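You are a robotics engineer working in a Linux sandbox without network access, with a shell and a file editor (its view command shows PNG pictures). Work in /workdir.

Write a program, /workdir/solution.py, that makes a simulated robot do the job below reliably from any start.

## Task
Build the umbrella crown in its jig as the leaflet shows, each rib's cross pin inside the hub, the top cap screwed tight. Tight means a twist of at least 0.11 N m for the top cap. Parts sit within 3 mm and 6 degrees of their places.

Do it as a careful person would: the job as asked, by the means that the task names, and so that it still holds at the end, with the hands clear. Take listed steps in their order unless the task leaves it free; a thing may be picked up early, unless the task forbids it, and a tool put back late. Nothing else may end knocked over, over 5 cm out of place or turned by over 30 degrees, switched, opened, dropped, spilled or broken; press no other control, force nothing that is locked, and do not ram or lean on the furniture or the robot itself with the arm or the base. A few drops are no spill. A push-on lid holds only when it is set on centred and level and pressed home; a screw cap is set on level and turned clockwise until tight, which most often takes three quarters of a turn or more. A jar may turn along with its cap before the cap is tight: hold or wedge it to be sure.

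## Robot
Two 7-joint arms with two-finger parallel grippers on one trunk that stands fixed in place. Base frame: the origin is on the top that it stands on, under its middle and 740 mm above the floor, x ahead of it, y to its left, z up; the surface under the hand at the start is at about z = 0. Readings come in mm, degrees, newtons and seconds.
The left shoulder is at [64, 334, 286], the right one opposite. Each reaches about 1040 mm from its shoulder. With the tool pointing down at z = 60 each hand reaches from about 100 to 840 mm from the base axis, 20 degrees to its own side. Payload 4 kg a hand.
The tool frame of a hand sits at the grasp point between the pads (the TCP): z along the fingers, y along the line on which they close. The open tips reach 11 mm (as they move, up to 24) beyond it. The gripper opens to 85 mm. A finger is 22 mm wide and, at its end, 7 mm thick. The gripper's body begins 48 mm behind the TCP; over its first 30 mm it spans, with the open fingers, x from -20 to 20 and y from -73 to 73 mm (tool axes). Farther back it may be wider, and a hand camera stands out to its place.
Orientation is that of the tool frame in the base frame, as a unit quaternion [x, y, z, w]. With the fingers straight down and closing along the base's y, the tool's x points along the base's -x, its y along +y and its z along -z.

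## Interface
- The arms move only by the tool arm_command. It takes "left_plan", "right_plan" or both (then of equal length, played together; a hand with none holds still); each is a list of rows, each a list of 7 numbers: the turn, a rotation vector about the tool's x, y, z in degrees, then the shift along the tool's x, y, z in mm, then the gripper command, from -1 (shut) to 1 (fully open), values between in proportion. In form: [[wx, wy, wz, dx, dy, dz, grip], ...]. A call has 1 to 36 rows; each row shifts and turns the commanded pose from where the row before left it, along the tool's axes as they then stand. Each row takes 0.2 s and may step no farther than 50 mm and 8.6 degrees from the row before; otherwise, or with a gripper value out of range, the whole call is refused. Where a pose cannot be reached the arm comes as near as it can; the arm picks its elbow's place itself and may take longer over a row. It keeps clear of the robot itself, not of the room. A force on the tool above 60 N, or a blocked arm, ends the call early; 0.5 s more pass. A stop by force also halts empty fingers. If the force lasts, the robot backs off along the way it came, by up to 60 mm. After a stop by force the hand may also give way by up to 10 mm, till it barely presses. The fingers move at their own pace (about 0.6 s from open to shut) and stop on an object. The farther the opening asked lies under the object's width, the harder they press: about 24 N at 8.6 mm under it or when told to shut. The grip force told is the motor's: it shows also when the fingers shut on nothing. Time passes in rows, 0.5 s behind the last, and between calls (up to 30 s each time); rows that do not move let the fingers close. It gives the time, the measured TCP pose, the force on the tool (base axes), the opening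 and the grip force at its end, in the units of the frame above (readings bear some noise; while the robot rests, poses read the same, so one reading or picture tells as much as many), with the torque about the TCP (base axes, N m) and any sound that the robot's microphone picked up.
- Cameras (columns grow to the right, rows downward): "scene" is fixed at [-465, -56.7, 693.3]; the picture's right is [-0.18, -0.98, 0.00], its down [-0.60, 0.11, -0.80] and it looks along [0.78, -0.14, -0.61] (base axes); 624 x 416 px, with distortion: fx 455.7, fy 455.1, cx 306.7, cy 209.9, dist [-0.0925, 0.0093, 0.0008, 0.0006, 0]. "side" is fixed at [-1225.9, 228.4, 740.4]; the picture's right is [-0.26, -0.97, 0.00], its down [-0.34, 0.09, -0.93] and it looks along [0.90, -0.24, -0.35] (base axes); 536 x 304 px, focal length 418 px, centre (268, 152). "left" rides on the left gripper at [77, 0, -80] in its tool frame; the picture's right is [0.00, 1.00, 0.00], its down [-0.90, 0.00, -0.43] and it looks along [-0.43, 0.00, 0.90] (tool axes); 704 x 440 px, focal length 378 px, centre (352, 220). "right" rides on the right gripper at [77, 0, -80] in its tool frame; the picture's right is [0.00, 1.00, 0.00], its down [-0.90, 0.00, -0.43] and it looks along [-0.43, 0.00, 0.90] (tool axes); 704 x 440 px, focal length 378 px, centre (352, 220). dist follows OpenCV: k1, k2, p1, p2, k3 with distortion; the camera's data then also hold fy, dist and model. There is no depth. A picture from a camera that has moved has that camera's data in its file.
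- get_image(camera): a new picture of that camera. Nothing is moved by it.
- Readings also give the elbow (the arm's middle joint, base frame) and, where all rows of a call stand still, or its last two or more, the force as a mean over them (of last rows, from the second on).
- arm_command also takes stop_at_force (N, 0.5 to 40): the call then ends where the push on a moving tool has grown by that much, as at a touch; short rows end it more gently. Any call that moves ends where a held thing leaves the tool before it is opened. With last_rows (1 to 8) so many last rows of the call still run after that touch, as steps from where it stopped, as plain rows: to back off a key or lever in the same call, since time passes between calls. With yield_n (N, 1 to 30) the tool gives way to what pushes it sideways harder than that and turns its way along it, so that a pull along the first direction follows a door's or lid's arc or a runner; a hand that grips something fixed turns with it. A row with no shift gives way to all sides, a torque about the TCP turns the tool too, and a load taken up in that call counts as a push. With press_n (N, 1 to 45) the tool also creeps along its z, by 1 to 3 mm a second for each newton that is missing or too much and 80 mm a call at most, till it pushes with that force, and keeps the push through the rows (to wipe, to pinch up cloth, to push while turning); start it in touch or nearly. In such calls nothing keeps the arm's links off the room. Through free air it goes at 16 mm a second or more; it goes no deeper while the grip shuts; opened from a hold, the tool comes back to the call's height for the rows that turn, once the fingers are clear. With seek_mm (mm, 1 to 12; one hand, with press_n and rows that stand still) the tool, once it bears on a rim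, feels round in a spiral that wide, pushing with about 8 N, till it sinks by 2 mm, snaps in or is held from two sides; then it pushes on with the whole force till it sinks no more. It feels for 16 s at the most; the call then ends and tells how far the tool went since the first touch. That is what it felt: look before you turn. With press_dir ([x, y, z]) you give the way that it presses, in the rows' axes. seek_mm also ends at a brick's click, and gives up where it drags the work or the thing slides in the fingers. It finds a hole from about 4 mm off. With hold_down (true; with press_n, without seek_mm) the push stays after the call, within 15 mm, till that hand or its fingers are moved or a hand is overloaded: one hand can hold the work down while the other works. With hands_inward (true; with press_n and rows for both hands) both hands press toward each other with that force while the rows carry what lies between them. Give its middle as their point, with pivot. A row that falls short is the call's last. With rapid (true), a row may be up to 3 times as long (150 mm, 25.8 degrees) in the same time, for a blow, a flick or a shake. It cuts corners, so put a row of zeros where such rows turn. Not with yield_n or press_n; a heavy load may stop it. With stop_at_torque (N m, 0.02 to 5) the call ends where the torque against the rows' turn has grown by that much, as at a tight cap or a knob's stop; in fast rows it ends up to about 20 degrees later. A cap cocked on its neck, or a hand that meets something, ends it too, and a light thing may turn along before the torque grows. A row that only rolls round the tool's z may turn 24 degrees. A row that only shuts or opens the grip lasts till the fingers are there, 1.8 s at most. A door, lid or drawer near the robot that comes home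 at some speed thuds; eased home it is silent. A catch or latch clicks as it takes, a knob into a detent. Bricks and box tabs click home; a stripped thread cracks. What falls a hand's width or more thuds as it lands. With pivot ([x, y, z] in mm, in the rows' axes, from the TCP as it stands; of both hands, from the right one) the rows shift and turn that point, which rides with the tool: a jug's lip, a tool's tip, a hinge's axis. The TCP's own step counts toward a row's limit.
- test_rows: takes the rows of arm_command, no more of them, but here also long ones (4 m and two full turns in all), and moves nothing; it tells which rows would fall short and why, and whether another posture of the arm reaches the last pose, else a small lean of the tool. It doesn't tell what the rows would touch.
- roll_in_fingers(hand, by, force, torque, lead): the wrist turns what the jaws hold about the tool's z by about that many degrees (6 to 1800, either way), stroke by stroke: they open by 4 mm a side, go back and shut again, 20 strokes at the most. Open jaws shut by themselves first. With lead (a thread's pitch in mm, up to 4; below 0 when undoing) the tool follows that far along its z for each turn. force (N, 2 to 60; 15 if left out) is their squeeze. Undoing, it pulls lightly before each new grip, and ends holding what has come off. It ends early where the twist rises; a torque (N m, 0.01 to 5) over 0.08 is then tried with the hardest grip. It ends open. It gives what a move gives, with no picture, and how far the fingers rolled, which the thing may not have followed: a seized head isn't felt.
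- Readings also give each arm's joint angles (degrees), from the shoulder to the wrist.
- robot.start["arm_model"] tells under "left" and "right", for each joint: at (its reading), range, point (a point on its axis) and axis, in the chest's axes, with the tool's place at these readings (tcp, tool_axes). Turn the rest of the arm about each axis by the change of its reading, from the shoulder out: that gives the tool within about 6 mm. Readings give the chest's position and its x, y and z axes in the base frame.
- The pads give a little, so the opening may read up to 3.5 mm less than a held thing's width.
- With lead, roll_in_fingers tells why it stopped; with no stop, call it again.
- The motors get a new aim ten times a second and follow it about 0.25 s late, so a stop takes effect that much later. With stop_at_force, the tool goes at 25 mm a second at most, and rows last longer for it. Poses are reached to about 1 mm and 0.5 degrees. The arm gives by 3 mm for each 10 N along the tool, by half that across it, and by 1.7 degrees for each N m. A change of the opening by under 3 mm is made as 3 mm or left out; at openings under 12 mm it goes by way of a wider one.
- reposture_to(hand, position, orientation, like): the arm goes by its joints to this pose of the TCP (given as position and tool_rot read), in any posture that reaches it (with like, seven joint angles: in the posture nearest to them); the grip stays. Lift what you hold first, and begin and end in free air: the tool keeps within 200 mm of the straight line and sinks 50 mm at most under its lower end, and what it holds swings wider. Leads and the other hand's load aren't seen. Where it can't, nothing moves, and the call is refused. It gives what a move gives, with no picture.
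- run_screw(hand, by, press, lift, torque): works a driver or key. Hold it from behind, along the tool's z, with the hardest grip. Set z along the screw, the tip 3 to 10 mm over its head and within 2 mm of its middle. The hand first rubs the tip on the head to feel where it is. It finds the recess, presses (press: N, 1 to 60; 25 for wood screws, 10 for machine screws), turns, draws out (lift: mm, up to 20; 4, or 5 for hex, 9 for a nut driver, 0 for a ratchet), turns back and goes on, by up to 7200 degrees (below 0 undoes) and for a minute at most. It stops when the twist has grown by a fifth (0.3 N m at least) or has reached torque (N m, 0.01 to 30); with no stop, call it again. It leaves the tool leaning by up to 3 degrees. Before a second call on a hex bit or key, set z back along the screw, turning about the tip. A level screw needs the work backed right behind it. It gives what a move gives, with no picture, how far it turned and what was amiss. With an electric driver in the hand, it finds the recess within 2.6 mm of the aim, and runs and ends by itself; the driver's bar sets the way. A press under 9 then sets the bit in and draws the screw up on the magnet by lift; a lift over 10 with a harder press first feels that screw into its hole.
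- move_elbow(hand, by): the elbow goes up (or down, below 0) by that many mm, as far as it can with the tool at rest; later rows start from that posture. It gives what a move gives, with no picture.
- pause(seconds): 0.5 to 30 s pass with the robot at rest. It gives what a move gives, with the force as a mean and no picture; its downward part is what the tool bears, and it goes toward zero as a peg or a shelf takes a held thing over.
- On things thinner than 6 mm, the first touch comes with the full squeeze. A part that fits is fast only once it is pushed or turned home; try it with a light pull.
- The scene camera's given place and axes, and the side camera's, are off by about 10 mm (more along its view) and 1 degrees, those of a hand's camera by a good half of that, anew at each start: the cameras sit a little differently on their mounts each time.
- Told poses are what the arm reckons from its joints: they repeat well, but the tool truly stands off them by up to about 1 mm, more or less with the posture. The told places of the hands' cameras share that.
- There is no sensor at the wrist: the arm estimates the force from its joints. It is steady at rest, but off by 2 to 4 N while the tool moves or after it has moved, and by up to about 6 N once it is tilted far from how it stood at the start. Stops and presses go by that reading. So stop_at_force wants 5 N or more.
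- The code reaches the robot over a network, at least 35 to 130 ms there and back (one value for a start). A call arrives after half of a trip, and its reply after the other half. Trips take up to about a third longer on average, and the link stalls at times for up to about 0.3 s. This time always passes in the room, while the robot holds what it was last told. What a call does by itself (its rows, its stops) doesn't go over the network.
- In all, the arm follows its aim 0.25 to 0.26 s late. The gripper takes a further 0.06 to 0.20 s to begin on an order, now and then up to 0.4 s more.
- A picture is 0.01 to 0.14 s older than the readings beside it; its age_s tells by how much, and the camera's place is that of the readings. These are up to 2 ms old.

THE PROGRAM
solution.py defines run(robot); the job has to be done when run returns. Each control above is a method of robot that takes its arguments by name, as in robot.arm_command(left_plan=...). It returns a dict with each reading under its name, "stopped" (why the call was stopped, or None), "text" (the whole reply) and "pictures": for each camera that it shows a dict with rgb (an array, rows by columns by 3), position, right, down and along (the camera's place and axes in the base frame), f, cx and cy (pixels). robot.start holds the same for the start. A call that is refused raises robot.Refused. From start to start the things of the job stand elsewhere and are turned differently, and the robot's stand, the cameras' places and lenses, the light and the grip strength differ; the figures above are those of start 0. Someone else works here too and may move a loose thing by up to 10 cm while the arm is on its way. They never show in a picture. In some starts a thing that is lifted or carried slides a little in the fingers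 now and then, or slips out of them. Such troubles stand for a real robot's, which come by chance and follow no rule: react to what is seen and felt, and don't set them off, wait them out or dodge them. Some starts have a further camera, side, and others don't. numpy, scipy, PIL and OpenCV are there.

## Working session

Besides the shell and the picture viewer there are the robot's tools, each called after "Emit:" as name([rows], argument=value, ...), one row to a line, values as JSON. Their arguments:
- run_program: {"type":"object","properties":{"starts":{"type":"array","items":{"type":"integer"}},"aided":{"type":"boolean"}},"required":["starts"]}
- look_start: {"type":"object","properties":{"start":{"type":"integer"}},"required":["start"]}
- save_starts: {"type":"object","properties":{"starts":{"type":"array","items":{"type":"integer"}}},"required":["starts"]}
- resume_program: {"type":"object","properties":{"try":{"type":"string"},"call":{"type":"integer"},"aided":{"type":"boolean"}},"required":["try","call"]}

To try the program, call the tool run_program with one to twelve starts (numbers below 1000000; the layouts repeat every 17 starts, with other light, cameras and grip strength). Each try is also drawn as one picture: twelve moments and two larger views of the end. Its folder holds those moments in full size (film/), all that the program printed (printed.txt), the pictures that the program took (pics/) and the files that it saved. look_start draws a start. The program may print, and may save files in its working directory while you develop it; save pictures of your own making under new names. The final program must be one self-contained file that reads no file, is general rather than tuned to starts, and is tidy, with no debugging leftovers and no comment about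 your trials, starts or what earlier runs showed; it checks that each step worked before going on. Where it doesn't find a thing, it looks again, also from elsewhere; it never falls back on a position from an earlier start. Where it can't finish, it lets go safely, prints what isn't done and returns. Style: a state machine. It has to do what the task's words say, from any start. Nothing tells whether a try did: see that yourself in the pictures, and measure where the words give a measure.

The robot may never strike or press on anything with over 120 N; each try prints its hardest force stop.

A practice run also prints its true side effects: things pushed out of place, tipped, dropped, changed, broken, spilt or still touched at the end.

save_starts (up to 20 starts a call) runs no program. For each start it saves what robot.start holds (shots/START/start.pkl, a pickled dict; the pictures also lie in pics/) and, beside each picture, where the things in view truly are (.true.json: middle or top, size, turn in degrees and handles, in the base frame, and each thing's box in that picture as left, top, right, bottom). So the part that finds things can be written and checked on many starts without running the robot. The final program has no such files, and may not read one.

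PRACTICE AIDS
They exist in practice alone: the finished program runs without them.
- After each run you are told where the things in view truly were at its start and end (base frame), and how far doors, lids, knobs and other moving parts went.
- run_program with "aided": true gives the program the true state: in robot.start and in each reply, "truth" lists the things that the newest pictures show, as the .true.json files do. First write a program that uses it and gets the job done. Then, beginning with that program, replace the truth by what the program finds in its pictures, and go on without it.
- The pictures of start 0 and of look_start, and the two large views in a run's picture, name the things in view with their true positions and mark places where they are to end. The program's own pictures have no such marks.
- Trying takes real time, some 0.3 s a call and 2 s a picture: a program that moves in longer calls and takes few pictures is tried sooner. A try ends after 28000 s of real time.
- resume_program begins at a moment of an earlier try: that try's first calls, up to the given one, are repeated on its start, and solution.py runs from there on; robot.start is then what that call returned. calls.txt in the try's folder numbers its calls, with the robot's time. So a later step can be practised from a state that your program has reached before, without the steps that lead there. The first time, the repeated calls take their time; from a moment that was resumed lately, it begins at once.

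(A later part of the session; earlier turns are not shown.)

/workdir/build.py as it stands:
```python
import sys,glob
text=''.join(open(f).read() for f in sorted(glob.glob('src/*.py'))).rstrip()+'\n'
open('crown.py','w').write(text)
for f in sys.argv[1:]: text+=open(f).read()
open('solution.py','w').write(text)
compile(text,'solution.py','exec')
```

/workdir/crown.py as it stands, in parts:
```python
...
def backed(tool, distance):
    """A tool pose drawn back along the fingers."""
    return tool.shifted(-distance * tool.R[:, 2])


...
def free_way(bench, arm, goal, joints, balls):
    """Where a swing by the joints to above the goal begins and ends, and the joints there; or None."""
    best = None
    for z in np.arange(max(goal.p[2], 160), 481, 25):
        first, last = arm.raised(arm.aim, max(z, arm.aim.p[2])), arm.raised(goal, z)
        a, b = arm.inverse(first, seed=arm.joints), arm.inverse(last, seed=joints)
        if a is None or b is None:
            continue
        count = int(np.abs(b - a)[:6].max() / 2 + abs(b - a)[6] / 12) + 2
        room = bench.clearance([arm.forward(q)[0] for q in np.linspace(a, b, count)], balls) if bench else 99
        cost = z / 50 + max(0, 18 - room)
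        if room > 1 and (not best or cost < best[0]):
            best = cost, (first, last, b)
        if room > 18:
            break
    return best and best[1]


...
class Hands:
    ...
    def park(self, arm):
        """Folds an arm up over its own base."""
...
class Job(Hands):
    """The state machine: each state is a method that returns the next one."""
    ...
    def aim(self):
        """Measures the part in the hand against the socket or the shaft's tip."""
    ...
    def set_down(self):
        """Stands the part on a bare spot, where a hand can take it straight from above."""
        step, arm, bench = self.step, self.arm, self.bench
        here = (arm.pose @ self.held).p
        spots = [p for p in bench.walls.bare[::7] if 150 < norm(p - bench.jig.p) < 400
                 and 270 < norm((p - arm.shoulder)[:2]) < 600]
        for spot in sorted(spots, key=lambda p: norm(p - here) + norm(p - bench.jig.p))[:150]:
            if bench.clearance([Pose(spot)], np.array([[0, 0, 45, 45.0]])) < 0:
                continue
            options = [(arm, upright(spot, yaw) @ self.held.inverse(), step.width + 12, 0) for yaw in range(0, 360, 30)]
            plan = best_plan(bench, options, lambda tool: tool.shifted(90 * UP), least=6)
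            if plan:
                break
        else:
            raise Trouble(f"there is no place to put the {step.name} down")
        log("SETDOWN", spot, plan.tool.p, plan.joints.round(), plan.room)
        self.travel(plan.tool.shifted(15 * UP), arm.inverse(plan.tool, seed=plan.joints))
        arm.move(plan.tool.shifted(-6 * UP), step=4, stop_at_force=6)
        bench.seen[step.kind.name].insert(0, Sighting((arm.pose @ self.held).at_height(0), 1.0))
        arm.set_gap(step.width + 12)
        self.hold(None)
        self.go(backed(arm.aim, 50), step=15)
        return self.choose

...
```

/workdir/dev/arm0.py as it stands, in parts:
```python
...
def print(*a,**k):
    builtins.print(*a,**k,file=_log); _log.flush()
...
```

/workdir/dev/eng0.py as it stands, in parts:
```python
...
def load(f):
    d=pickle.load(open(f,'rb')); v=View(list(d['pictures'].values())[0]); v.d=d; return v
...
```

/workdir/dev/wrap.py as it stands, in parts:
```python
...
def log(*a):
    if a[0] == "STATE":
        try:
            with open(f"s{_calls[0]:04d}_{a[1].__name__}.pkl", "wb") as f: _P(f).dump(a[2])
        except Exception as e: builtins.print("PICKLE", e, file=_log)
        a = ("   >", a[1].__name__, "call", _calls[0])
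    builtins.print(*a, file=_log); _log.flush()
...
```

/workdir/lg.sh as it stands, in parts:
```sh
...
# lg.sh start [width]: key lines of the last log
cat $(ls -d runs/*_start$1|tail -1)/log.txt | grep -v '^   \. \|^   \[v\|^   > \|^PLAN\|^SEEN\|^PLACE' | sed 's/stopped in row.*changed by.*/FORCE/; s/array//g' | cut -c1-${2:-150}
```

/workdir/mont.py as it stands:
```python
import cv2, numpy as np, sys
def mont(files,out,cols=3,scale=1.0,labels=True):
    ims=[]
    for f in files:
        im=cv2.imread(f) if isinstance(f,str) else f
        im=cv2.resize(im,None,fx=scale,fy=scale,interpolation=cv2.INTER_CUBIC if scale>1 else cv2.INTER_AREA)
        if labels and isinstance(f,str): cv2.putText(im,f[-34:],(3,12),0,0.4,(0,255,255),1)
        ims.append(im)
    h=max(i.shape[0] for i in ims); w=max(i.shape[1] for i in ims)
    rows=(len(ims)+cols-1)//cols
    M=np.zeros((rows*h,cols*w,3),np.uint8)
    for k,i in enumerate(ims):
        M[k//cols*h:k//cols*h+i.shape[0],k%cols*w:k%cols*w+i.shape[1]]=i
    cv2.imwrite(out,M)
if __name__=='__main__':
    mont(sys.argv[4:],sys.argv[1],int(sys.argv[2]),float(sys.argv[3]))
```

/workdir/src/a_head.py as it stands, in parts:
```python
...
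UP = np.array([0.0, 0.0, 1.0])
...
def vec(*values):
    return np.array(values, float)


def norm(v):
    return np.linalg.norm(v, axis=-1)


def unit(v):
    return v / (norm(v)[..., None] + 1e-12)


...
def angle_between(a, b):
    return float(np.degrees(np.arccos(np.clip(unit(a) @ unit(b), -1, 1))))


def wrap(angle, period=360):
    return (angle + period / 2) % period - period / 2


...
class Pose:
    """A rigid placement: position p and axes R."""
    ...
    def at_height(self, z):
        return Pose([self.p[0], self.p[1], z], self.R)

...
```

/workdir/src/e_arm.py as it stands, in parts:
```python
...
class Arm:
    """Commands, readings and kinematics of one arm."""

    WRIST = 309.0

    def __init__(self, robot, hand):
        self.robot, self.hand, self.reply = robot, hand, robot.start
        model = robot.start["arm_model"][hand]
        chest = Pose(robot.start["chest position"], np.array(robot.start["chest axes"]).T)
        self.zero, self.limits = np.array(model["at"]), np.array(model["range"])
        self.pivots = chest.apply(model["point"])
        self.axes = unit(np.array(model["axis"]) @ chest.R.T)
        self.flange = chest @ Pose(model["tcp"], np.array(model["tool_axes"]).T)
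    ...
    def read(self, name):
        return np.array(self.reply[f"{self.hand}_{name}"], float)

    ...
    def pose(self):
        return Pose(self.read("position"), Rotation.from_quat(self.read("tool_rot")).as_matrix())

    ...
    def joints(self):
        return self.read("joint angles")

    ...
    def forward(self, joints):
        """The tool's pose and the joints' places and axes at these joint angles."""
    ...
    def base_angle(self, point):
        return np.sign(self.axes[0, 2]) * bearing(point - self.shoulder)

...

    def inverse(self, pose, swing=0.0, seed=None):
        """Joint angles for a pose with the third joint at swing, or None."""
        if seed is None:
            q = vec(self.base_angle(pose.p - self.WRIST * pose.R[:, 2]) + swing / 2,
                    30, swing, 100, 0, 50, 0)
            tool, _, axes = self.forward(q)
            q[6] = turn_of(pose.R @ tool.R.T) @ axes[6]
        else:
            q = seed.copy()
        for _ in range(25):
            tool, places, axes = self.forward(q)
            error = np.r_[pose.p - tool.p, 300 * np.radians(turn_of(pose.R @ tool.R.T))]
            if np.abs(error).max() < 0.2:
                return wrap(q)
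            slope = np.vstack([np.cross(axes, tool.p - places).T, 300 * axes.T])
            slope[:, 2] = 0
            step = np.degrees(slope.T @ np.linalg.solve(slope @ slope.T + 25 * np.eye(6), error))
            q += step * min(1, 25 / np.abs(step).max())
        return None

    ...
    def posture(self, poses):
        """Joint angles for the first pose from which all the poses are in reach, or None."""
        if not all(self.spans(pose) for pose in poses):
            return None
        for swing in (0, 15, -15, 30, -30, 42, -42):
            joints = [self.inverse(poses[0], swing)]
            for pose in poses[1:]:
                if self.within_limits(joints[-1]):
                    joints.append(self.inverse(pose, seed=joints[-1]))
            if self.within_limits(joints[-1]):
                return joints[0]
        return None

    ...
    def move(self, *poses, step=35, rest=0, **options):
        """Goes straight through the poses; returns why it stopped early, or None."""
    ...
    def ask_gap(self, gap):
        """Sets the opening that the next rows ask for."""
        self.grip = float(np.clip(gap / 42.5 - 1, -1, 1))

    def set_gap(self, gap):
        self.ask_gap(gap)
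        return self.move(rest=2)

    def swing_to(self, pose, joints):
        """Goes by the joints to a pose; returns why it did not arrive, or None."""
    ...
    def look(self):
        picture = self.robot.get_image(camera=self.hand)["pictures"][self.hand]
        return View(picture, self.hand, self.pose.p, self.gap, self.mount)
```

```bash
cd /workdir && grep -n "def experiment" -A32 runs/020_start12/solution.py | cut -c1-200; cat runs/020_start12/log.txt | cut -c1-260 | tail -42
```

```text
1585:def experiment(job, robot):
1586-    state = job.choose
1587-    while state != job.tighten:
1588-        state = state()
1589-    arm = job.arm
1590-    def truth():
1591-        r = robot.get_image(camera=arm.hand)
1592-        t = r.get("truth") or []
1593-        log("TRUTH", [(x["name"][-6:], x["centre"], x["yaw"]) for x in t if x["name"][-3:] in ("cap", "her", "hub", "aft", "ate")])
1594-    truth()
1595-    centre = arm.aim
1596-    def back(q7):
1597-        d = q7 - arm.joints[6]
1598-        target = Pose(centre.p, tool_down(arm.pose.yaw + 180 - d))
1599-        q = arm.posture([target]); q[6] = q7
1600-        arm.swing_to(target, q); arm.move(target, rest=1)
1601-    def roll(by, torque):
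1602-        r = robot.roll_in_fingers(hand=arm.hand, by=by, force=15, torque=torque, lead=1.0)
1603-        arm.note(r, arm.aim); arm.aim = arm.pose; arm.grip = arm.gap / 42.5 - 1
1604-        log("ROLL", by, torque, {k: v for k, v in r.items() if not k.startswith(("left", "right", "chest", "text", "truth", "pictures"))}, arm.read("ft_torque"))
1605-        truth()
1606-        return r["stopped"]
1607-    why = roll(100, 0.15)
1608-    for i in range(12):
1609-        back(-100)
1610-        why = roll(200, 0.15)
1611-        if why: break
1612-    for tq in (0.15, 0.2, 0.3, 0.45, 0.7):
1613-        back(-60)
1614-        roll(120, tq)
ROLL 200 0.15 {'stopped': None, 'time': 761.0, 'fingers rolled': 200.0, 'strokes': 2} [ 0.16 -0.16 -0.08]
TRUTH [(' shaft', [330.0, 105.0, 71.0], -157.0), ('ed hub', [330.0, 105.0, 98.0], 26.0), (' plate', [330.0, 105.0, 113.0], -101.0), ('washer', [330.0, 105.0, 121.0], -26.0), ('op cap', [330.0, 105.0, 133.0], 67.0)]
   . l t770.6 aim [330.73 104.2  155.1 ] y-158 t0 err [ 0.07 -0.3  -0.2 ] F[-2.7 -0.5 -0.2] g41.5 q[ 20  20 -26 116  12  46 -74]  
   . l t771.5 aim [330.73 104.2  155.1 ] y-158 t0 err [ 0.07 -0.3  -0.1 ] F[-2.7 -0.5 -0.3] g41.5 q[ 20  20 -26 116  12  46 -74]  
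   . l t781.3 aim [330.73 104.2  155.1 ] y-158 t0 err [-0.03  1.3  -0.6 ] F[-0.5 -0.2  0.2] g41.5 q[ -5  33 -64 116  37  55 100]  fingers rolled: 200.0 | strokes: 2
ROLL 200 0.15 {'stopped': None, 'time': 781.3, 'fingers rolled': 200.0, 'strokes': 2} [ 0.09 -0.15 -0.17]
TRUTH [(' shaft', [330.0, 105.0, 71.0], -157.0), ('ed hub', [330.0, 105.0, 98.0], 25.0), (' plate', [330.0, 105.0, 113.0], -102.0), ('washer', [330.0, 105.0, 121.0], -27.0), ('op cap', [330.0, 105.0, 133.0], -125.0)]
   . l t790.8 aim [330.73 104.2  155.1 ] y-158 t0 err [-0.13 -0.   -0.4 ] F[-0.9 -0.2  1.3] g41.5 q[ 20  20 -26 116  12  46 -74]  
   . l t791.8 aim [330.73 104.2  155.1 ] y-158 t0 err [-0.03 -0.   -0.4 ] F[-0.9 -0.2  1.3] g41.5 q[ 20  20 -26 116  12  46 -74]  
   . l t801.5 aim [330.73 104.2  155.1 ] y-158 t0 err [-0.03  1.1  -0.5 ] F[-1.3 -0.5  0.2] g41.2 q[ -6  33 -65 116  37  55 100]  fingers rolled: 200.0 | strokes: 2
ROLL 200 0.15 {'stopped': None, 'time': 801.5, 'fingers rolled': 200.0, 'strokes': 2} [ 0.21 -0.17 -0.15]
TRUTH [(' shaft', [330.0, 105.0, 71.0], -156.0), ('ed hub', [330.0, 105.0, 98.0], 27.0), (' plate', [330.0, 105.0, 113.0], -99.0), ('washer', [330.0, 105.0, 121.0], -24.0), ('op cap', [330.0, 105.0, 132.0], 53.0)]
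   . l t811.0 aim [330.73 104.2  155.1 ] y-158 t0 err [-0.53 -0.3   0.1 ] F[-1.4 -0.4 -0.3] g41.2 q[ 20  20 -25 116  11  46 -74]  
   . l t812.0 aim [330.73 104.2  155.1 ] y-158 t0 err [-0.43 -0.3   0.  ] F[-1.4 -0.3 -0.4] g41.2 q[ 20  20 -25 116  11  46 -73]  
   . l t824.3 aim [330.73 104.2  155.1 ] y-158 t0 err [-0.53  0.3   1.9 ] F[-1.8 -0.4  0.2] g40.0 q[ 16  21 -31 116  15  47 -49] the twist at the wrist rose to the torque asked for fingers rolled: 28.0 | strokes: 2
ROLL 200 0.15 {'stopped': 'the twist at the wrist rose to the torque asked for', 'time': 824.3, 'fingers rolled': 28.0, 'strokes': 2} [ 0.22 -0.19 -0.17]
TRUTH [(' shaft', [330.0, 105.0, 71.0], -158.0), ('ed hub', [330.0, 105.0, 98.0], 25.0), (' plate', [330.0, 105.0, 113.0], -101.0), ('washer', [330.0, 105.0, 121.0], -26.0), ('op cap', [330.0, 105.0, 132.0], 39.0)]
   . l t826.0 aim [330.73 104.2  155.1 ] y-175 t0 err [ 0.07 -0.3   0.3 ] F[-2.8  0.6  0.2] g40.0 q[ 31  19 -12 116   5  46 -50]  
   . l t826.9 aim [330.73 104.2  155.1 ] y-175 t0 err [ 0.17 -0.2   0.2 ] F[-2.8  0.6  0.2] g40.0 q[ 30  19 -12 116   5  46 -50]  
   . l t838.9 aim [330.73 104.2  155.1 ] y-175 t0 err [0.17 0.1  2.  ] F[-1.2  0.1 -0.1] g41.2 q[ 28  19 -15 116   7  46 -36] the twist at the wrist rose to the torque asked for fingers rolled: 9.0 | strokes: 2
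ROLL 120 0.15 {'stopped': 'the twist at the wrist rose to the torque asked for', 'time': 838.9, 'fingers rolled': 9.0, 'strokes': 2} [ 0.04 -0.22 -0.31]
TRUTH [(' shaft', [330.0, 105.0, 71.0], -158.0), ('ed hub', [330.0, 105.0, 98.0], 25.0), (' plate', [330.0, 105.0, 113.0], -101.0), ('washer', [330.0, 105.0, 121.0], -26.0), ('op cap', [330.0, 105.0, 132.0], 34.0)]
   . l t840.6 aim [330.73 104.2  155.1 ] y-167 t0 err [-0.33 -0.1   0.1 ] F[-0.8  0.1  0.5] g41.2 q[ 35  18  -5 117   2  46 -55]  
   . l t841.6 aim [330.73 104.2  155.1 ] y-167 t0 err [-0.23 -0.1   0.1 ] F[-0.8  0.2  0.5] g41.2 q[ 35  18  -5 117   2  46 -55]  
   . l t853.5 aim [330.73 104.2  155.1 ] y-167 t0 err [-0.73  0.2   1.5 ] F[-2.  -0.2 -0.2] g40.9 q[ 33  18  -9 116   4  46 -41] the twist at the wrist rose to the torque asked for fingers rolled: 9.0 | strokes: 2
ROLL 120 0.2 {'stopped': 'the twist at the wrist rose to the torque asked for', 'time': 853.5, 'fingers rolled': 9.0, 'strokes': 2} [ 0.24 -0.35 -0.19]
TRUTH [(' shaft', [330.0, 105.0, 71.0], -158.0), ('ed hub', [330.0, 105.0, 98.0], 25.0), (' plate', [330.0, 105.0, 113.0], -101.0), ('washer', [330.0, 105.0, 121.0], -26.0), ('op cap', [330.0, 105.0, 132.0], 26.0)]
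   . l t855.1 aim [330.73 104.2  155.1 ] y-164 t0 err [0.07 0.1  0.  ] F[-2.1  0.1  0.5] g40.9 q[ 38  18  -1 117   0  45 -56]  
   . l t856.0 aim [330.73 104.2  155.1 ] y-164 t0 err [0.07 0.3  0.1 ] F[-2.1  0.2  0.6] g40.9 q[ 38  18  -2 117   0  45 -56]  
   . l t868.6 aim [330.73 104.2  155.1 ] y-164 t0 err [-0.13  0.6   1.8 ] F[-0.5 -0.2  0.2] g40.3 q[ 34  18  -7 117   3  46 -33] the twist at the wrist rose to the torque asked for fingers rolled: 18.0 | strokes: 2
ROLL 120 0.3 {'stopped': 'the twist at the wrist rose to the torque asked for', 'time': 868.6, 'fingers rolled': 18.0, 'strokes': 2} [ 0.08 -0.15 -0.11]
TRUTH [(' shaft', [330.0, 105.0, 71.0], -157.0), ('ed hub', [330.0, 105.0, 98.0], 26.0), (' plate', [330.0, 105.0, 113.0], -100.0), ('washer', [330.0, 105.0, 120.0], -25.0), ('op cap', [330.0, 105.0, 132.0], 19.0)]
   . l t870.7 aim [330.73 104.2  155.1 ] y-163 t0 err [-0.23 -0.    0.1 ] F[-1.1  0.4  1.2] g40.3 q[ 38  18  -2 117   0  45 -57]  
   . l t871.6 aim [330.73 104.2  155.1 ] y-163 t0 err [-0.23 -0.1   0.  ] F[-1.2  0.4  1.2] g40.3 q[ 38  18  -2 117   0  45 -57]  
   . l t887.5 aim [330.73 104.2  155.1 ] y-163 t0 err [-0.03  0.7   4.8 ] F[-1.7 -0.9  0.8] g40.9 q[ 31  18 -10 116   5  46 -22] the twist at the wrist rose to the torque asked for fingers rolled: 52.0 | strokes: 2
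ROLL 120 0.45 {'stopped': 'the twist at the wrist rose to the torque asked for', 'time': 887.5, 'fingers rolled': 52.0, 'strokes': 2} [ 0.14 -0.16 -0.14]
TRUTH [(' shaft', [330.0, 105.0, 71.0], -156.0), ('ed hub', [330.0, 105.0, 98.0], 27.0), (' plate', [330.0, 105.0, 113.0], -99.0), ('washer', [330.0, 105.0, 120.0], -25.0), ('op cap', [330.0, 105.0, 132.0], 8.0)]
   . l t890.1 aim [330.73 104.2  155.1 ] y-164 t0 err [ 0.27 -0.    0.3 ] F[-0.6 -0.5  1.5] g40.9 q[ 38  18  -2 117   1  45 -56]  
   . l t891.0 aim [330.73 104.2  155.1 ] y-164 t0 err [0.27 0.1  0.2 ] F[-0.6 -0.5  1.4] g40.9 q[ 38  18  -2 117   1  45 -56]  
   . l t908.4 aim [330.73 104.2  155.1 ] y-164 t0 err [0.87 1.1  9.7 ] F[-0.6 -0.3  0.2] g0.0 q[ 35  17  -6 116   2  47 -43] the grip shut on nothing fingers rolled: 40.0 | strokes: 1
ROLL 120 0.7 {'stopped': 'the grip shut on nothing', 'time': 908.4, 'fingers rolled': 40.0, 'strokes': 1} [-0.04 -0.15 -0.17]
TRUTH [(' shaft', [330.0, 105.0, 71.0], -156.0), ('ed hub', [330.0, 105.0, 98.0], 28.0), (' plate', [330.0, 105.0, 113.0], -99.0), ('washer', [330.0, 105.0, 120.0], -24.0), ('op cap', [330.0, 105.0, 132.0], 7.0)]
```

```bash
cd /workdir && cat runs/018_start{12,14,23}/log.txt | grep '^CHECK\|^SEAT\|^SEEK\|^HOVER\|^TARGET' | sed 's/stopped in row.*changed by.*/FORCE/; s/array//g' | cut -c1-130 | head -64
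```

```text
HOVER [-0.47 -0.48 -0.  ] 0.7435771652143829 free (([-0.4 , -0.48, -0.24]), ([ 0.  , -0.85,  0.  ]), 0.74)
TARGET [-0.14  0.09  0.  ] 0.888899663613795 188
SEAT shaft [-0.39 -0.22 -0.1 ] FORCE
CHECK shaft [0.41 0.25 0.  ] 0.80553620613275 0.6511675857110697 361
HOVER [-0.2  -0.31 -0.  ] 0.6101717003120863 free (([-0.97, -0.34,  1.93]), ([-0. ,  1.2, -0. ]), 0.7)
TARGET [ -0.23  -0.62 130.  ] 0.6490117642187303 62
SEAT runner [-0.22 -0.29  5.  ] None
CHECK runner [-0.01 -0.18  0.  ] 0.0 0.63516164175961 218
HOVER [ 0.14 -0.51  0.  ] 0.6119402985074627 free (([-0.59, -0.52,  0.77]), ([ 0. , -0.7,  0. ]), 0.65)
TARGET [  0.76  -0.06 130.  ] 0.5876861431559579 61
SEAT spring [ 0.49  0.51 -0.4 ] None
CHECK spring [-0.16  0.1   0.  ] 0.0 0.8112765131325559 87
HOVER [ 0.13  0.21 -0.  ] 0.7034890003015499 free (([-0.27,  0.21,  0.63]), ([ 0.  , -0.01,  0.  ]), 0.71)
TARGET [  0.89  -0.16 130.  ] 0.6482393202234487 61
SEAT hub [0.61 0.63 0.6 ] FORCE
CHECK hub [-0.3   0.31  0.  ] 0.11788172308649791 0.5636207120501231 519
HOVER [-0.15 -0.26 -0.  ] 0.675701328447862 free (([ 0.11, -0.26,  0.71]), ([-0.  ,  1.29,  0.  ]), 0.67)
TARGET [ -0.52  -0.1  130.  ] 0.7834646193707575 61
SEAT rib [ 0.63  0.44 -0.35] None
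CHECK rib [0.95 0.62 0.  ] -0.12419579402567749 0.7401855123843718 207
HOVER [-0.54 -1.02 -0.  ] 0.5364216647563355 free (([-0.33, -1.02,  0.98]), ([-0.  ,  1.51, -0.  ]), 0.56)
TARGET [  0.29  -0.08 130.  ] 0.5823710894975507 61
SEAT rib [0.5  1.18 0.36] None
CHECK rib [0.04 1.25 0.  ] -0.22562690024250287 0.7884482989331293 207
HOVER [-0.7 -0.9  0. ] 0.5205942151938618 free (([ 0.87, -0.83, -0.92]), ([0.  , 3.15, 0.  ]), 0.51)
TARGET [  0.63  -0.08 130.  ] 0.7030526256561278 60
SEAT rib [0.8  0.85 3.18] FORCE
SEEK [2.3  0.44 2.56] None
SEAT rib [2.26 0.14 2.64] FORCE
SEEK [1.16 0.59 2.43] None
SEAT rib [0.51 0.68 2.53] FORCE
SEEK [-0.47  2.52  2.28] stopped in row 2 (left hand): it sank and bears again, or is held from two sides; the commanded pose is n
SEAT rib [-0.47  2.22  2.28] FORCE
CHECK rib [ 0.23 -0.68  0.  ] -1.1073871735528087 0.8049047380030556 206
HOVER [ 0.12  1.16 -0.  ] 0.7386677897873486 free (([1.35, 1.21, 1.78]), ([-0.  ,  4.51, -0.  ]), 0.75)
TARGET [ -0.12   1.46 130.  ] 0.8462375437627072 61
SEAT rib [ 0.15 -0.75  0.02] FORCE
CHECK rib [ 0.07 -0.78  0.  ] 0.02096749283091981 0.9173746024944829 205
HOVER [-0.4   0.81  0.  ] 0.5797417612379966 free (([-0.21,  0.81,  2.29]), ([-0.  ,  2.68,  0.  ]), 0.6)
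TARGET [  0.38   0.33 130.  ] 0.892608350222228 61
SEAT rib [-0.18  0.12 -0.09] FORCE
CHECK rib [-0.37 -0.09  0.  ] 0.1324176227661411 0.7118921649879848 206
HOVER [-0.04 -0.34  0.  ] 0.5795530696250216 free (([ 1.37, -0.33,  2.12]), ([ 0.  ,  5.13, -0.  ]), 0.69)
TARGET [ -0.47   0.38 130.  ] 0.7868852459016393 61
SEAT rib [-0.19 -0.18  0.07] FORCE
CHECK rib [-0.11 -0.55  0.  ] 0.1488656712591485 0.7183970300084167 206
HOVER [ 0.24 -0.55 -0.  ] 0.8352937692549169 free (([-0.47, -0.54,  0.94]), ([ 0.  , -0.48,  0.  ]), 0.84)
TARGET [ -0.15  -0.73 130.  ] 0.6046184289650839 61
SEAT plate [ 1.19 -0.63  0.2 ] FORCE
CHECK plate [ 0.72 -0.03  0.  ] 0.0 0.7248510253403563 245
HOVER [-1.13 -0.43 -0.  ] 0.4083162961985362 free (([-3.84, -0.27,  4.63]), ([-0.  ,  1.67, -0.  ]), 0.79)
TARGET [  0.63  -0.39 130.  ] 0.7085069445313 61
SEAT washer [0.19 0.78 0.11] None
CHECK washer [-0.4   0.32  0.  ] 0.0 0.4869104456545702 134
HOVER [ 0.05  0.3  -0.  ] 0.7082079723477364 free (([ 0.31,  0.31, -0.54]), ([0.  , 0.69, 0.  ]), 0.71)
TARGET [ 0.06 -0.15  0.  ] 0.9257491056318382 224
SEAT shaft [-0.06 -0.48  0.01] FORCE
CHECK shaft [-0.29 -0.14  0.  ] 0.6534195387340347 0.7159722967042449 362
HOVER [ 0.29 -0.31 -0.  ] 0.6317142317246418 free (([-0.39, -0.32,  1.84]), ([-0.  ,  1.35,  0.  ]), 0.72)
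TARGET [  0.34   0.44 130.  ] 0.6803717121001213 62
SEAT runner [0.18 0.28 4.7 ] None
CHECK runner [-0.07  0.61  0.  ] 0.0 0.7040603854634739 222
HOVER [0.11 0.31 0.  ] 0.6417910447761194 free (([-2.28,  0.21,  3.15]), ([-0.  , -0.39,  0.  ]), 0.62)
TARGET [  0.81   0.58 130.  ] 0.6612903225806451 62
```

```bash
cd /workdir && python3 - <<'E'
import re
p='src/a_head.py'; s=open(p).read()
s=s.replace('''def wrap(angle, period=360):''','''def angle_about(axis, a, b):
    """The turn about a unit axis that brings a nearest to b."""
    return float(np.degrees(np.arctan2(axis @ np.cross(a, b), a @ b - (a @ axis) * (b @ axis))))


def wrap(angle, period=360):''')
open(p,'w').write(s)
p='src/e_arm.py'; s=open(p).read()
old=s[s.index('    def inverse(self, pose, swing=0.0, seed=None):'):s.index('        for _ in range(25):')]
new='''    def guess(self, pose, swing):
        """Rough joint angles for a pose, with the third joint at swing."""
        wrist = pose.p - self.WRIST * pose.R[:, 2]
        far, upper, fore = norm(wrist - self.shoulder), self.UPPER_ARM, self.FOREARM
        bend = np.arccos(np.clip((far ** 2 - upper ** 2 - fore ** 2) / (2 * upper * fore), -1, 1))
        lift = np.degrees(np.arctan2(fore * np.sin(bend), upper + fore * np.cos(bend)))
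        q = vec(self.base_angle(wrist) + swing, angle_between(wrist - self.shoulder, UP) - lift,
                swing, np.degrees(bend), 0, 0, 0)
        axes = self.forward(q)[2]
        q[4] = wrap(angle_about(axes[4], axes[5], np.cross(axes[4], pose.R[:, 2])), 180)
        for joint, axis in ((5, 2), (6, 0)):
            tool, _, axes = self.forward(q)
            q[joint] = angle_about(axes[joint], tool.R[:, axis], pose.R[:, axis])
        return q

    def inverse(self, pose, seed):
        """Joint angles for a pose near the seed, with the same third joint; or None."""
        q = seed.copy()
'''
s=s.replace(old,new).replace("    WRIST = 309.0\n","    UPPER_ARM, FOREARM, WRIST = 421.0, 314.0, 309.0\n")
s=s.replace("joints = [self.inverse(poses[0], swing)]","joints = [self.inverse(poses[0], self.guess(poses[0], swing))]")
s=s.replace("self.inverse(pose, seed=joints[-1])","self.inverse(pose, joints[-1])")
open(p,'w').write(s)
E
python3 build.py && cat > t1.py <<'E'
from tools import *
import time
class R: start=pickle.load(open('shots/0/start.pkl','rb'))
rng=np.random.default_rng(0)
for hand in ('left','right'):
    a=Arm(R,hand); print(a.shoulder,a.limits.T)
    for sign in (1,-1,0):
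      ok=0;n=0;errs=[];t0=time.time()
      for i in range(150):
        q=vec(rng.uniform(-60,60),rng.uniform(-10,70),rng.choice([0,15,-15,30,-30,42,-42]),rng.uniform(20,140),rng.uniform(-80,80),rng.uniform(-100,110),rng.uniform(-160,160))
        P=a.forward(q)[0]; g=a.guess(P,q[2]); g[0]+=(sign-1)*q[2]; r=a.inverse(P,g); n+=1
        if r is not None and abs(wrap(r-q)).max()<3: ok+=1
        errs.append(wrap(g-q)*[np.sign(q[2]),1,1,1,1,1,1])
      print(hand,sign,ok,n,np.median(errs,0),np.median(np.abs(errs),0),(time.time()-t0)/n)
E
python3 t1.py
```

```text
[ 59.8 329.9 285.8] [[-175. -126. -175.    2. -175. -117. -175.]
 [ 175.  126.  175.  145.  175.  117.  175.]]
left 1 144 150 [ 7.62 -1.04  0.    0.01  0.06  1.37 -0.13] [7.99 1.2  0.   0.73 4.26 3.04 5.75] 0.0019880294799804687
left -1 142 150 [-39.43  -0.58   0.     0.03  -0.24   0.65  -0.23] [39.43  0.87  0.    0.63  4.31  3.06  4.89] 0.0027843618392944334
left 0 141 150 [-14.74  -0.37   0.    -0.12  -0.32   0.1    0.04] [14.74  0.69  0.    0.62  4.02  2.18  5.04] 0.0022479470570882162
[  59.8 -330.1  285.8] [[-175. -126. -175.    2. -175. -117. -175.]
 [ 175.  126.  175.  145.  175.  117.  175.]]
right 1 144 150 [ 7.06 -0.8   0.   -0.32  0.1   1.79  0.15] [7.35 0.91 0.   0.72 3.84 3.66 4.72] 0.0019253794352213542
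right -1 145 150 [-45.47  -0.44   0.    -0.33  -0.25   1.18  -0.18] [45.47  0.96  0.    0.74  2.72  2.88  4.26] 0.0027041848500569663
right 0 140 150 [-15.16  -0.92   0.     0.05  -0.08   1.11  -0.19] [15.16  1.12  0.    0.72  3.95  3.73  5.76] 0.0021762196222941082
```

```bash
cd /workdir && sed -i 's|q = vec(self.base_angle(wrist) + swing, angle|q = vec(self.base_angle(wrist) + 0.7 * swing, angle|' src/e_arm.py && cat > dev/exp.py <<'E'

def _axes(z, x):
    z = unit(vec(*z)); x = unit(vec(*x))
    return np.stack([x, np.cross(z, x), z], 1)

def _test(robot):
    job = Job(robot)
    R, L = job.arms
    C = vec(330, 0, 330)
    def go(arm, pose, tag):
        q = arm.posture([backed(pose, 80), pose])
        log(tag, arm.hand, None if q is None else q.round())
        if q is None: return
        arm.swing_to(backed(pose, 80), q); arm.move(backed(pose, 80), rest=1)
    def snap():
        for c in ("scene",): robot.get_image(camera=c)
        L.look(); R.look()
    for arm in job.arms:
        job.arm = arm; arm.move(arm.aim.at_height(400)); job.park(arm)
    cases = []
    for off in (28, 20):
        a = Pose(C + [off, 0, 0], _axes([0, -1, -1], [1, 0, 0])); b = Pose(C - [off, 0, 0], _axes([0, 1, -1], [-1, 0, 0]))
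        cases.append((f"rib{off}", backed(a, 21), backed(b, 20), 6, 15))
    a = Pose(C, _axes([0, -1, 0], [0, 0, 1])); b = Pose(C, _axes([0, 1, 0], [-1, 0, 0]))
    cases.append(("face", backed(a, 18), backed(b, 20), 34, 30))
    a = Pose(C, _axes([0, -1, 0], [-1, 0, 0])); b = Pose(C, _axes([0, 1, 0], [0, 0, 1]))
    cases.append(("face2", backed(a, 18), backed(b, 20), 22, 42))
    a = Pose(C, _axes([0, -1, -1], [0, 1, -1])); b = Pose(C + 37 * unit(vec(0, -1, 1)), _axes([0, 1, -1], [-1, 0, 0]))
    cases.append(("shaft", backed(a, 20), backed(b, 24), 9, 25))
    for tag, a, b, ga, gb in cases:
        L.ask_gap(ga); R.ask_gap(gb)
        go(L, a, tag); L.move(a, step=20, rest=2)
        go(R, b, tag)
        why = R.move(b, step=8, rest=2, stop_at_force=8)
        log("CASE", tag, why, R.pose.p - b.p, R.reply["text"][-300:] if why else "")
        snap()
        L.set_gap(ga + 12); L.move(backed(a, 80), step=15); R.move(backed(b, 80), step=15)
    for arm in job.arms:
        arm.parked = False
        joints = vec(arm.base_angle(arm.home), -2, 0, 22, 0, 113, np.clip(arm.joints[6], -90, 90))
        arm.swing_to(arm.forward(joints)[0], joints)
_run = _test
E
sed -i 's/arm.inverse(last, seed=joints)/arm.inverse(last, joints)/; s/arm.inverse(first, seed=arm.joints)/arm.inverse(first, arm.joints)/; s/, seed=plan.joints)/, plan.joints)/' src/*.py && python3 build.py dev/wrap.py dev/exp.py
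```

```text
(no output)
```

Emit:
run_program(starts=[6])

```text
start 6: the program ran to its end; ended at 112 s after 58 calls; force stops 0; side effects: none; picture: runs/022_start6/film.png
truly, at the start (base frame, mm): umbrella shaft middle [293.0, 408.0, 65.0], turned -125.0 degrees; black runner middle [413.0, 378.0, 16.0], turned -159.0 degrees; buffer spring middle [354.0, 339.0, 10.0], turned 27.0 degrees; slotted hub middle [418.0, 524.0, 10.0], turned -55.0 degrees; brass lock plate middle [524.0, 450.0, 5.0], turned -114.0 degrees; red washer middle [203.0, 354.0, 3.0], turned -109.0 degrees; umbrella rib middle [218.0, 20.0, 15.0], turned -14.0 degrees; umbrella rib middle [210.0, -9.0, 15.0], turned -16.0 degrees; umbrella rib middle [202.0, -38.0, 15.0], turned -15.0 degrees; umbrella rib middle [194.0, -67.0, 15.0], turned -14.0 degrees; umbrella rib middle [186.0, -96.0, 15.0], turned -15.0 degrees; umbrella rib middle [178.0, -125.0, 15.0], turned -16.0 degrees; top cap middle [394.0, 457.0, 9.0], turned -12.0 degrees; crown leaflet middle [612.0, 135.0, 133.0], turned -85.0 degrees; shaft stand middle [293.0, 408.0, 13.0], turned -125.0 degrees; rib rest middle [194.0, -51.0, 6.0], turned -105.0 degrees
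truly, at the end (base frame, mm): umbrella shaft middle [293.0, 408.0, 65.0], turned -125.0 degrees; black runner middle [413.0, 378.0, 16.0], turned -159.0 degrees; buffer spring middle [354.0, 339.0, 10.0], turned 27.0 degrees; slotted hub middle [418.0, 524.0, 10.0], turned -55.0 degrees; brass lock plate middle [524.0, 450.0, 5.0], turned -114.0 degrees; red washer middle [203.0, 354.0, 3.0], turned -109.0 degrees; umbrella rib middle [218.0, 20.0, 15.0], turned -14.0 degrees; umbrella rib middle [210.0, -9.0, 15.0], turned -16.0 degrees; umbrella rib middle [202.0, -38.0, 15.0], turned -15.0 degrees; umbrella rib middle [194.0, -67.0, 15.0], turned -14.0 degrees; umbrella rib middle [186.0, -96.0, 15.0], turned -15.0 degrees; umbrella rib middle [178.0, -125.0, 15.0], turned -16.0 degrees; top cap middle [394.0, 457.0, 9.0], turned -12.0 degrees
truly, parts that move: white tip turns from 0 (shut) to 90 (open) degrees: -5 at the start, -5 to -5 on the way, -5 at the end
```

```bash
cd /workdir && grep -v '^   \[v' runs/022_start6/log.txt | cut -c1-230; ls runs/022_start6/pics | head -30
```

```text
   . r t1.0 aim [376.4   6.4 400. ] y0 t0 err [ 0.1 -0.4  0.7] F[ 0.3  0.5 -1.6] g85.3 q[ 48  20   3  64  -1  95 134]  
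   . r t1.9 aim [376.4   6.4 400. ] y0 t0 err [ 0.  -0.3  0.2] F[ 0.1  0.4 -1.4] g85.3 q[ 48  21   3  64  -1  96 134]  
   . r t4.9 aim [277.78 -96.35 790.73] y-43 t47 err [ 0.02  0.15 -0.13] F[-1.   2.5  0.7] g85.3 q[ 50  -2   2  21   1 113  90]  
   . l t6.2 aim [462.2 547.6 400. ] y0 t0 err [0.  0.  0.7] F[0.3 0.4 0.6] g85.3 q[  -3   22   42   66  -15   97 -139]  
   . l t7.0 aim [462.2 547.6 400. ] y0 t0 err [-0.2 -0.2 -0.5] F[0.3 0.2 1. ] g85.3 q[  -3   22   42   66  -15   97 -139]  
   . l t10.3 aim [341.24 480.83 790.68] y-62 t47 err [-0.14  0.37  0.32] F[-0.8 -1.8 -0.8] g85.3 q[-17  -2   9  22   2 113 -91]  
rib28 left [  7.  -0.   0. 106. -47.  74.   6.]
   . l t16.0 aim [358.    71.42 401.42] y-180 t45 err [ 0.   -0.12 -0.22] F[ 0.8  3.1 -0.5] g85.3 q[  1   0  -6 106 -47  74   6]  
   . l t17.8 aim [358.    71.42 401.42] y-180 t45 err [ 0.2  -0.02 -0.32] F[ 0.8  3.2 -0.5] g6.0 q[  1   0  -6 106 -47  74   6]  
   . l t19.7 aim [358.    14.85 344.85] y-180 t45 err [-0.5  -0.25 -0.35] F[0.3 3.2 1.6] g6.0 q[  7   5 -12 112 -51  58   8]  
rib28 right None
   . r t22.8 aim [302.   -14.14 344.14] y0 t45 err [-14.   -63.56 384.16] F[-0.1  1.8  0.5] g14.8 q[ 50 -10   5  48  -4  97  95] stopped in row 8 (right hand): the arm was blocked (upper arm on something outside); the commanded po
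CASE rib28 stopped in row 8 (right hand): the arm was blocked (upper arm on something outside); the commanded pose is now the measured one [-14.   -63.56 384.16] p to 85 N
chest position: [0.0, 0.1, 285.9]
chest axes: [[1.0, 0.0, 0.0], [0.0, 1.0, 0.0], [0.0, 0.0, 1.0]]
hardest press of base, trunk or arm so far: 83 N
stops so far: 1
stopped in row 8 (right hand): the arm was blocked (upper arm on something outside); the commanded pose is now the measured one
   . l t24.5 aim [358.    14.85 344.85] y-180 t45 err [-0.4  -0.05 -0.25] F[0.2 3.5 1.1] g18.1 q[  7   5 -12 112 -51  58   8]  hardest press of base, trunk or arm so far: 83 N | stops so far: 1
   . l t26.3 aim [358.    71.42 401.42] y-180 t45 err [ 0.   -0.22 -0.12] F[ 2.6  2.3 -0.6] g18.1 q[  1   0  -6 106 -47  74   6]  hardest press of base, trunk or arm so far: 83 N | stops so far: 1
   . r t27.4 aim [302.   -70.71 400.71] y0 t45 err [ -6.8    4.21 302.49] F[-0.7  1.7  2.2] g14.8 q[ 50 -10   6  54  -6  94  97] stopped in row 3 (right hand): the arm was blocked (upper arm on something outside); the commanded po
rib20 left [  8.  -1.   0. 107. -47.  73.   6.]
   . l t28.5 aim [350.    71.42 401.42] y-180 t45 err [-0.2   0.08 -0.22] F[3.  2.1 0.1] g18.1 q[  1  -1  -6 107 -47  74   6]  the right upper arm leant on something, up to 16 N | hardest press of base, trunk or arm so far: 83 N |
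   . l t29.8 aim [350.    71.42 401.42] y-180 t45 err [-0.2   0.18 -0.22] F[3.2 2.2 0.3] g6.0 q[  1  -1  -6 107 -47  74   6]  the right upper arm leant on something, up to 15 N | hardest press of base, trunk or arm so far: 83 N | 
   . l t31.6 aim [350.    14.85 344.85] y-180 t45 err [-0.5   0.25 -0.15] F[ 1.   4.  -0.8] g6.0 q[  7   4 -12 113 -51  58   8]  the right upper arm leant on something, up to 16 N | hardest press of base, trunk or arm so far: 83 N
rib20 right None
   . r t32.9 aim [310.   -14.14 344.14] y0 t45 err [ -9.3  -44.16 340.56] F[-0.4 -0.5  1.3] g14.8 q[ 50 -10   6  57  -6  91  98] stopped in row 3 (right hand): the arm was blocked (upper arm on something outside); the commanded po
CASE rib20 stopped in row 3 (right hand): the arm was blocked (upper arm on something outside); the commanded pose is now the measured one [ -9.3  -44.16 340.56] ion: [0.0, 0.2, 285.9]
chest axes: [[1.0, -0.0001, 0.0001], [0.0001, 1.0, -0.0002], [-0.0001, 0.0002, 1.0]]
hardest press of base, trunk or arm so far: 83 N
stops so far: 3
stopped in row 3 (right hand): the arm was blocked (upper arm on something outside); the commanded pose is now the measured one
   . l t34.8 aim [350.    14.85 344.85] y-180 t45 err [-0.5   0.25 -0.05] F[ 1.   4.3 -1.1] g18.1 q[  7   4 -12 113 -51  58   8]  the right upper arm leant on something, up to 8 N | hardest press of base, trunk or arm so far: 83 N
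   . l t36.6 aim [350.    71.42 401.42] y-180 t45 err [-0.4   0.38  0.08] F[ 0.9  1.8 -1.9] g18.1 q[  1  -1  -6 107 -47  74   6]  the right upper arm leant on something, up to 11 N | hardest press of base, trunk or arm so far: 83 
   . r t37.8 aim [310.   -70.71 400.71] y0 t45 err [ -2.    23.21 254.39] F[-1.6  1.5 -0.1] g14.8 q[ 51 -10   8  63  -8  88 102] stopped in row 3 (right hand): the arm was blocked (upper arm on something outside); the commanded po
face left None
   . l t41.9 aim [330.  18. 330.] y-180 t90 err [-1.2  0.2 -0.4] F[ 3.3  3.8 -0.5] g34.0 q[ -3  33  -4 140 -90  88 172]  the right upper arm leant on something, up to 16 N | hardest press of base, trunk or arm so far: 83 N | stops
face right [-17.  33.   0. 137. -74.  93. -99.]
   . r t52.1 aim [ 330. -100.  330.] y0 t90 err [-17.2  13.1   0.6] F[-1.   2.5 -0.9] g14.8 q[ -7  30   6 133 -70  95 -86] stopped (right hand): the arm was blocked (upper arm on something outside); the commanded pose is now the m
   SWING FAILED [ 330. -100.  330.] [-17.  33.   0. 137. -74.  93. -99.] stopped (right hand): the arm was blocked (upper arm on something outside); the commanded pose is now the measured one
   . r t53.6 aim [ 330. -100.  330.] y0 t90 err [ 0.4 -0.   0.1] F[-0.8  4.   0.4] g30.0 q[-10  33   9 137 -73  98 -98]  hardest press of base, trunk or arm so far: 83 N | stops so far: 5
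   . r t57.8 aim [330. -20. 330.] y0 t90 err [-0.1  0.4 -0.4] F[-2.2  2.6  1. ] g30.0 q[  2  32   3 140 -90  92 -98]  hardest press of base, trunk or arm so far: 83 N | stops so far: 5
CASE face None [-0.1  0.4 -0.4] 
   . l t59.5 aim [330.  18. 330.] y-180 t90 err [-1.1  0.2 -0.4] F[ 3.6  3.4 -0.4] g46.1 q[ -3  33  -4 140 -90  88 172]  hardest press of base, trunk or arm so far: 83 N | stops so far: 5
   . l t61.3 aim [330.  98. 330.] y-180 t90 err [-1.3  0.7 -0.2] F[ 3.3  3.1 -1.5] g46.1 q[-15  33   2 138 -74  94 171]  hardest press of base, trunk or arm so far: 83 N | stops so far: 5
   . r t63.2 aim [ 330. -100.  330.] y0 t90 err [ 0.1 -0.4  0.3] F[-2.3  3.8  0.1] g30.0 q[-10  33   9 138 -74  97 -98]  hardest press of base, trunk or arm so far: 83 N | stops so far: 5
face2 left [-16.  33.   0. 138. -74.  93. -99.]
   . l t77.5 aim [330.  98. 330.] y0 t90 err [-0.2  0.3 -0.6] F[ 3.2  4.2 -1.6] g46.1 q[-15  33   2 138 -74  93 -99]  hardest press of base, trunk or arm so far: 83 N | stops so far: 5
   . l t79.0 aim [330.  98. 330.] y0 t90 err [-0.2  0.3 -0.6] F[ 2.9  4.2 -1.6] g22.0 q[-15  33   2 138 -74  93 -99]  hardest press of base, trunk or arm so far: 83 N | stops so far: 5
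   . l t80.8 aim [330.  18. 330.] y0 t90 err [-0.2  0.4  0.3] F[ 3.   3.7 -1.6] g22.0 q[ -3  32  -4 140 -90  88 -98]  hardest press of base, trunk or arm so far: 83 N | stops so far: 5
face2 right None
   . r t84.4 aim [330. -20. 330.] y-180 t90 err [ -1.  -10.4  -0.4] F[-2.2  2.1  0.3] g42.0 q[   8   32   13  140  -88   97 -176]  hardest press of base, trunk or arm so far: 83 N | stops so far: 5
CASE face2 None [ -1.  -10.4  -0.4] 
   . l t86.3 aim [330.  18. 330.] y0 t90 err [-0.1  0.5  0.3] F[ 2.9  4.  -1.7] g34.0 q[ -3  32  -4 140 -90  88 -98]  hardest press of base, trunk or arm so far: 83 N | stops so far: 5
   . l t88.1 aim [330.  98. 330.] y0 t90 err [0.5 0.3 0.1] F[ 2.9  2.  -2.7] g34.0 q[-15  33   1 138 -74  93 -99]  hardest press of base, trunk or arm so far: 83 N | stops so far: 5
   . r t89.9 aim [ 330. -100.  330.] y-180 t90 err [-6.  -5.5  1.9] F[0.3 4.4 0.1] g42.0 q[  -4   33   18  138  -71  103 -174]  the right wrist leant on something, up to 36 N | hardest press of base, trunk or arm so far: 83 N | st
shaft left [  8.  -4.   0. 110. -47.  73. -84.]
   . l t92.4 aim [330.    70.71 400.71] y-90 t45 err [-0.6  -0.01  0.09] F[ 1.8  2.  -0.6] g34.0 q[  1  -4  -7 110 -47  73 -84]  the right wrist leant on something, up to 36 N | hardest press of base, trunk or arm so far: 83 N | s
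   . l t93.8 aim [330.    70.71 400.71] y-90 t45 err [-0.1   0.69  0.29] F[ 2.4  1.5 -0.7] g9.7 q[  1  -4  -7 110 -48  74 -83]  the right wrist leant on something, up to 34 N | hardest press of base, trunk or arm so far: 83 N | st
   . l t95.6 aim [330.    14.14 344.14] y-90 t45 err [ 0.1   0.46 -0.04] F[0.6 3.9 0. ] g9.7 q[  7   2 -13 116 -52  58 -82]  the right wrist leant on something, up to 34 N | hardest press of base, trunk or arm so far: 83 N | stops
shaft right None
   . r t96.6 aim [330.   -43.13 373.13] y0 t45 err [ -4.4  -62.57 -42.63] F[-1.2  5.3  0.5] g24.8 q[  -4   33   18  138  -72  102 -174] stopped in row 2 (right hand): the arm was blocked; the commanded pose is now the measured one
CASE shaft stopped in row 2 (right hand): the arm was blocked; the commanded pose is now the measured one [ -4.4  -62.57 -42.63] right wrist leant on something, up to 39 N
chest position: [0.0, 0.2, 285.9]
chest axes: [[1.0, 0.0, 0.0], [0.0, 1.0, 0.0], [0.0, 0.0, 1.0]]
hardest press of base, trunk or arm so far: 83 N
stops so far: 6
stopped in row 2 (right hand): the arm was blocked; the commanded pose is now the measured one
   . l t98.5 aim [330.    14.14 344.14] y-90 t45 err [ 0.2   0.36 -0.04] F[ 0.2  3.9 -0.2] g20.9 q[  7   1 -13 116 -52  58 -82]  hardest press of base, trunk or arm so far: 83 N | stops so far: 6
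   . l t100.3 aim [330.    70.71 400.71] y-90 t45 err [-0.4   0.79  0.29] F[ 1.3  1.9 -0.7] g20.9 q[  1  -4  -7 110 -48  74 -83]  hardest press of base, trunk or arm so far: 83 N | stops so far: 6
   . r t101.2 aim [330.  -99.7 429.7] y0 t45 err [ -4.   -6.2 -97.3] F[-2.8  3.9 -0.6] g24.8 q[  -4   32   18  137  -71  102 -175] stopped in row 2 (right hand): the arm was blocked; the commanded pose is now the measured one the 
   . r t107.1 aim [277.68 -96.21 790.77] y137 t47 err [ 0.02 -0.19  0.13] F[-0.2  1.6 -0.3] g24.8 q[ 37  -2  -8  22  -2 113 -90]  hardest press of base, trunk or arm so far: 83 N | stops so far: 7
   . l t111.8 aim [341.24 480.83 790.67] y-66 t47 err [0.16 0.57 0.13] F[-1.  -0.4 -0.8] g20.9 q[-16  -2  11  21   1 114 -84]  hardest press of base, trunk or arm so far: 83 N | stops so far: 7
000_left.json
000_left.png
000_right.json
000_right.png
000_scene.json
000_scene.png
000_side.json
000_side.png
014_scene.json
014_scene.png
015_left.json
015_left.png
016_right.json
016_right.png
025_scene.json
025_scene.png
026_left.json
026_left.png
027_right.json
027_right.png
038_scene.json
038_scene.png
039_left.json
039_left.png
040_right.json
040_right.png
051_scene.json
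051_scene.png
052_left.json
052_left.png
```

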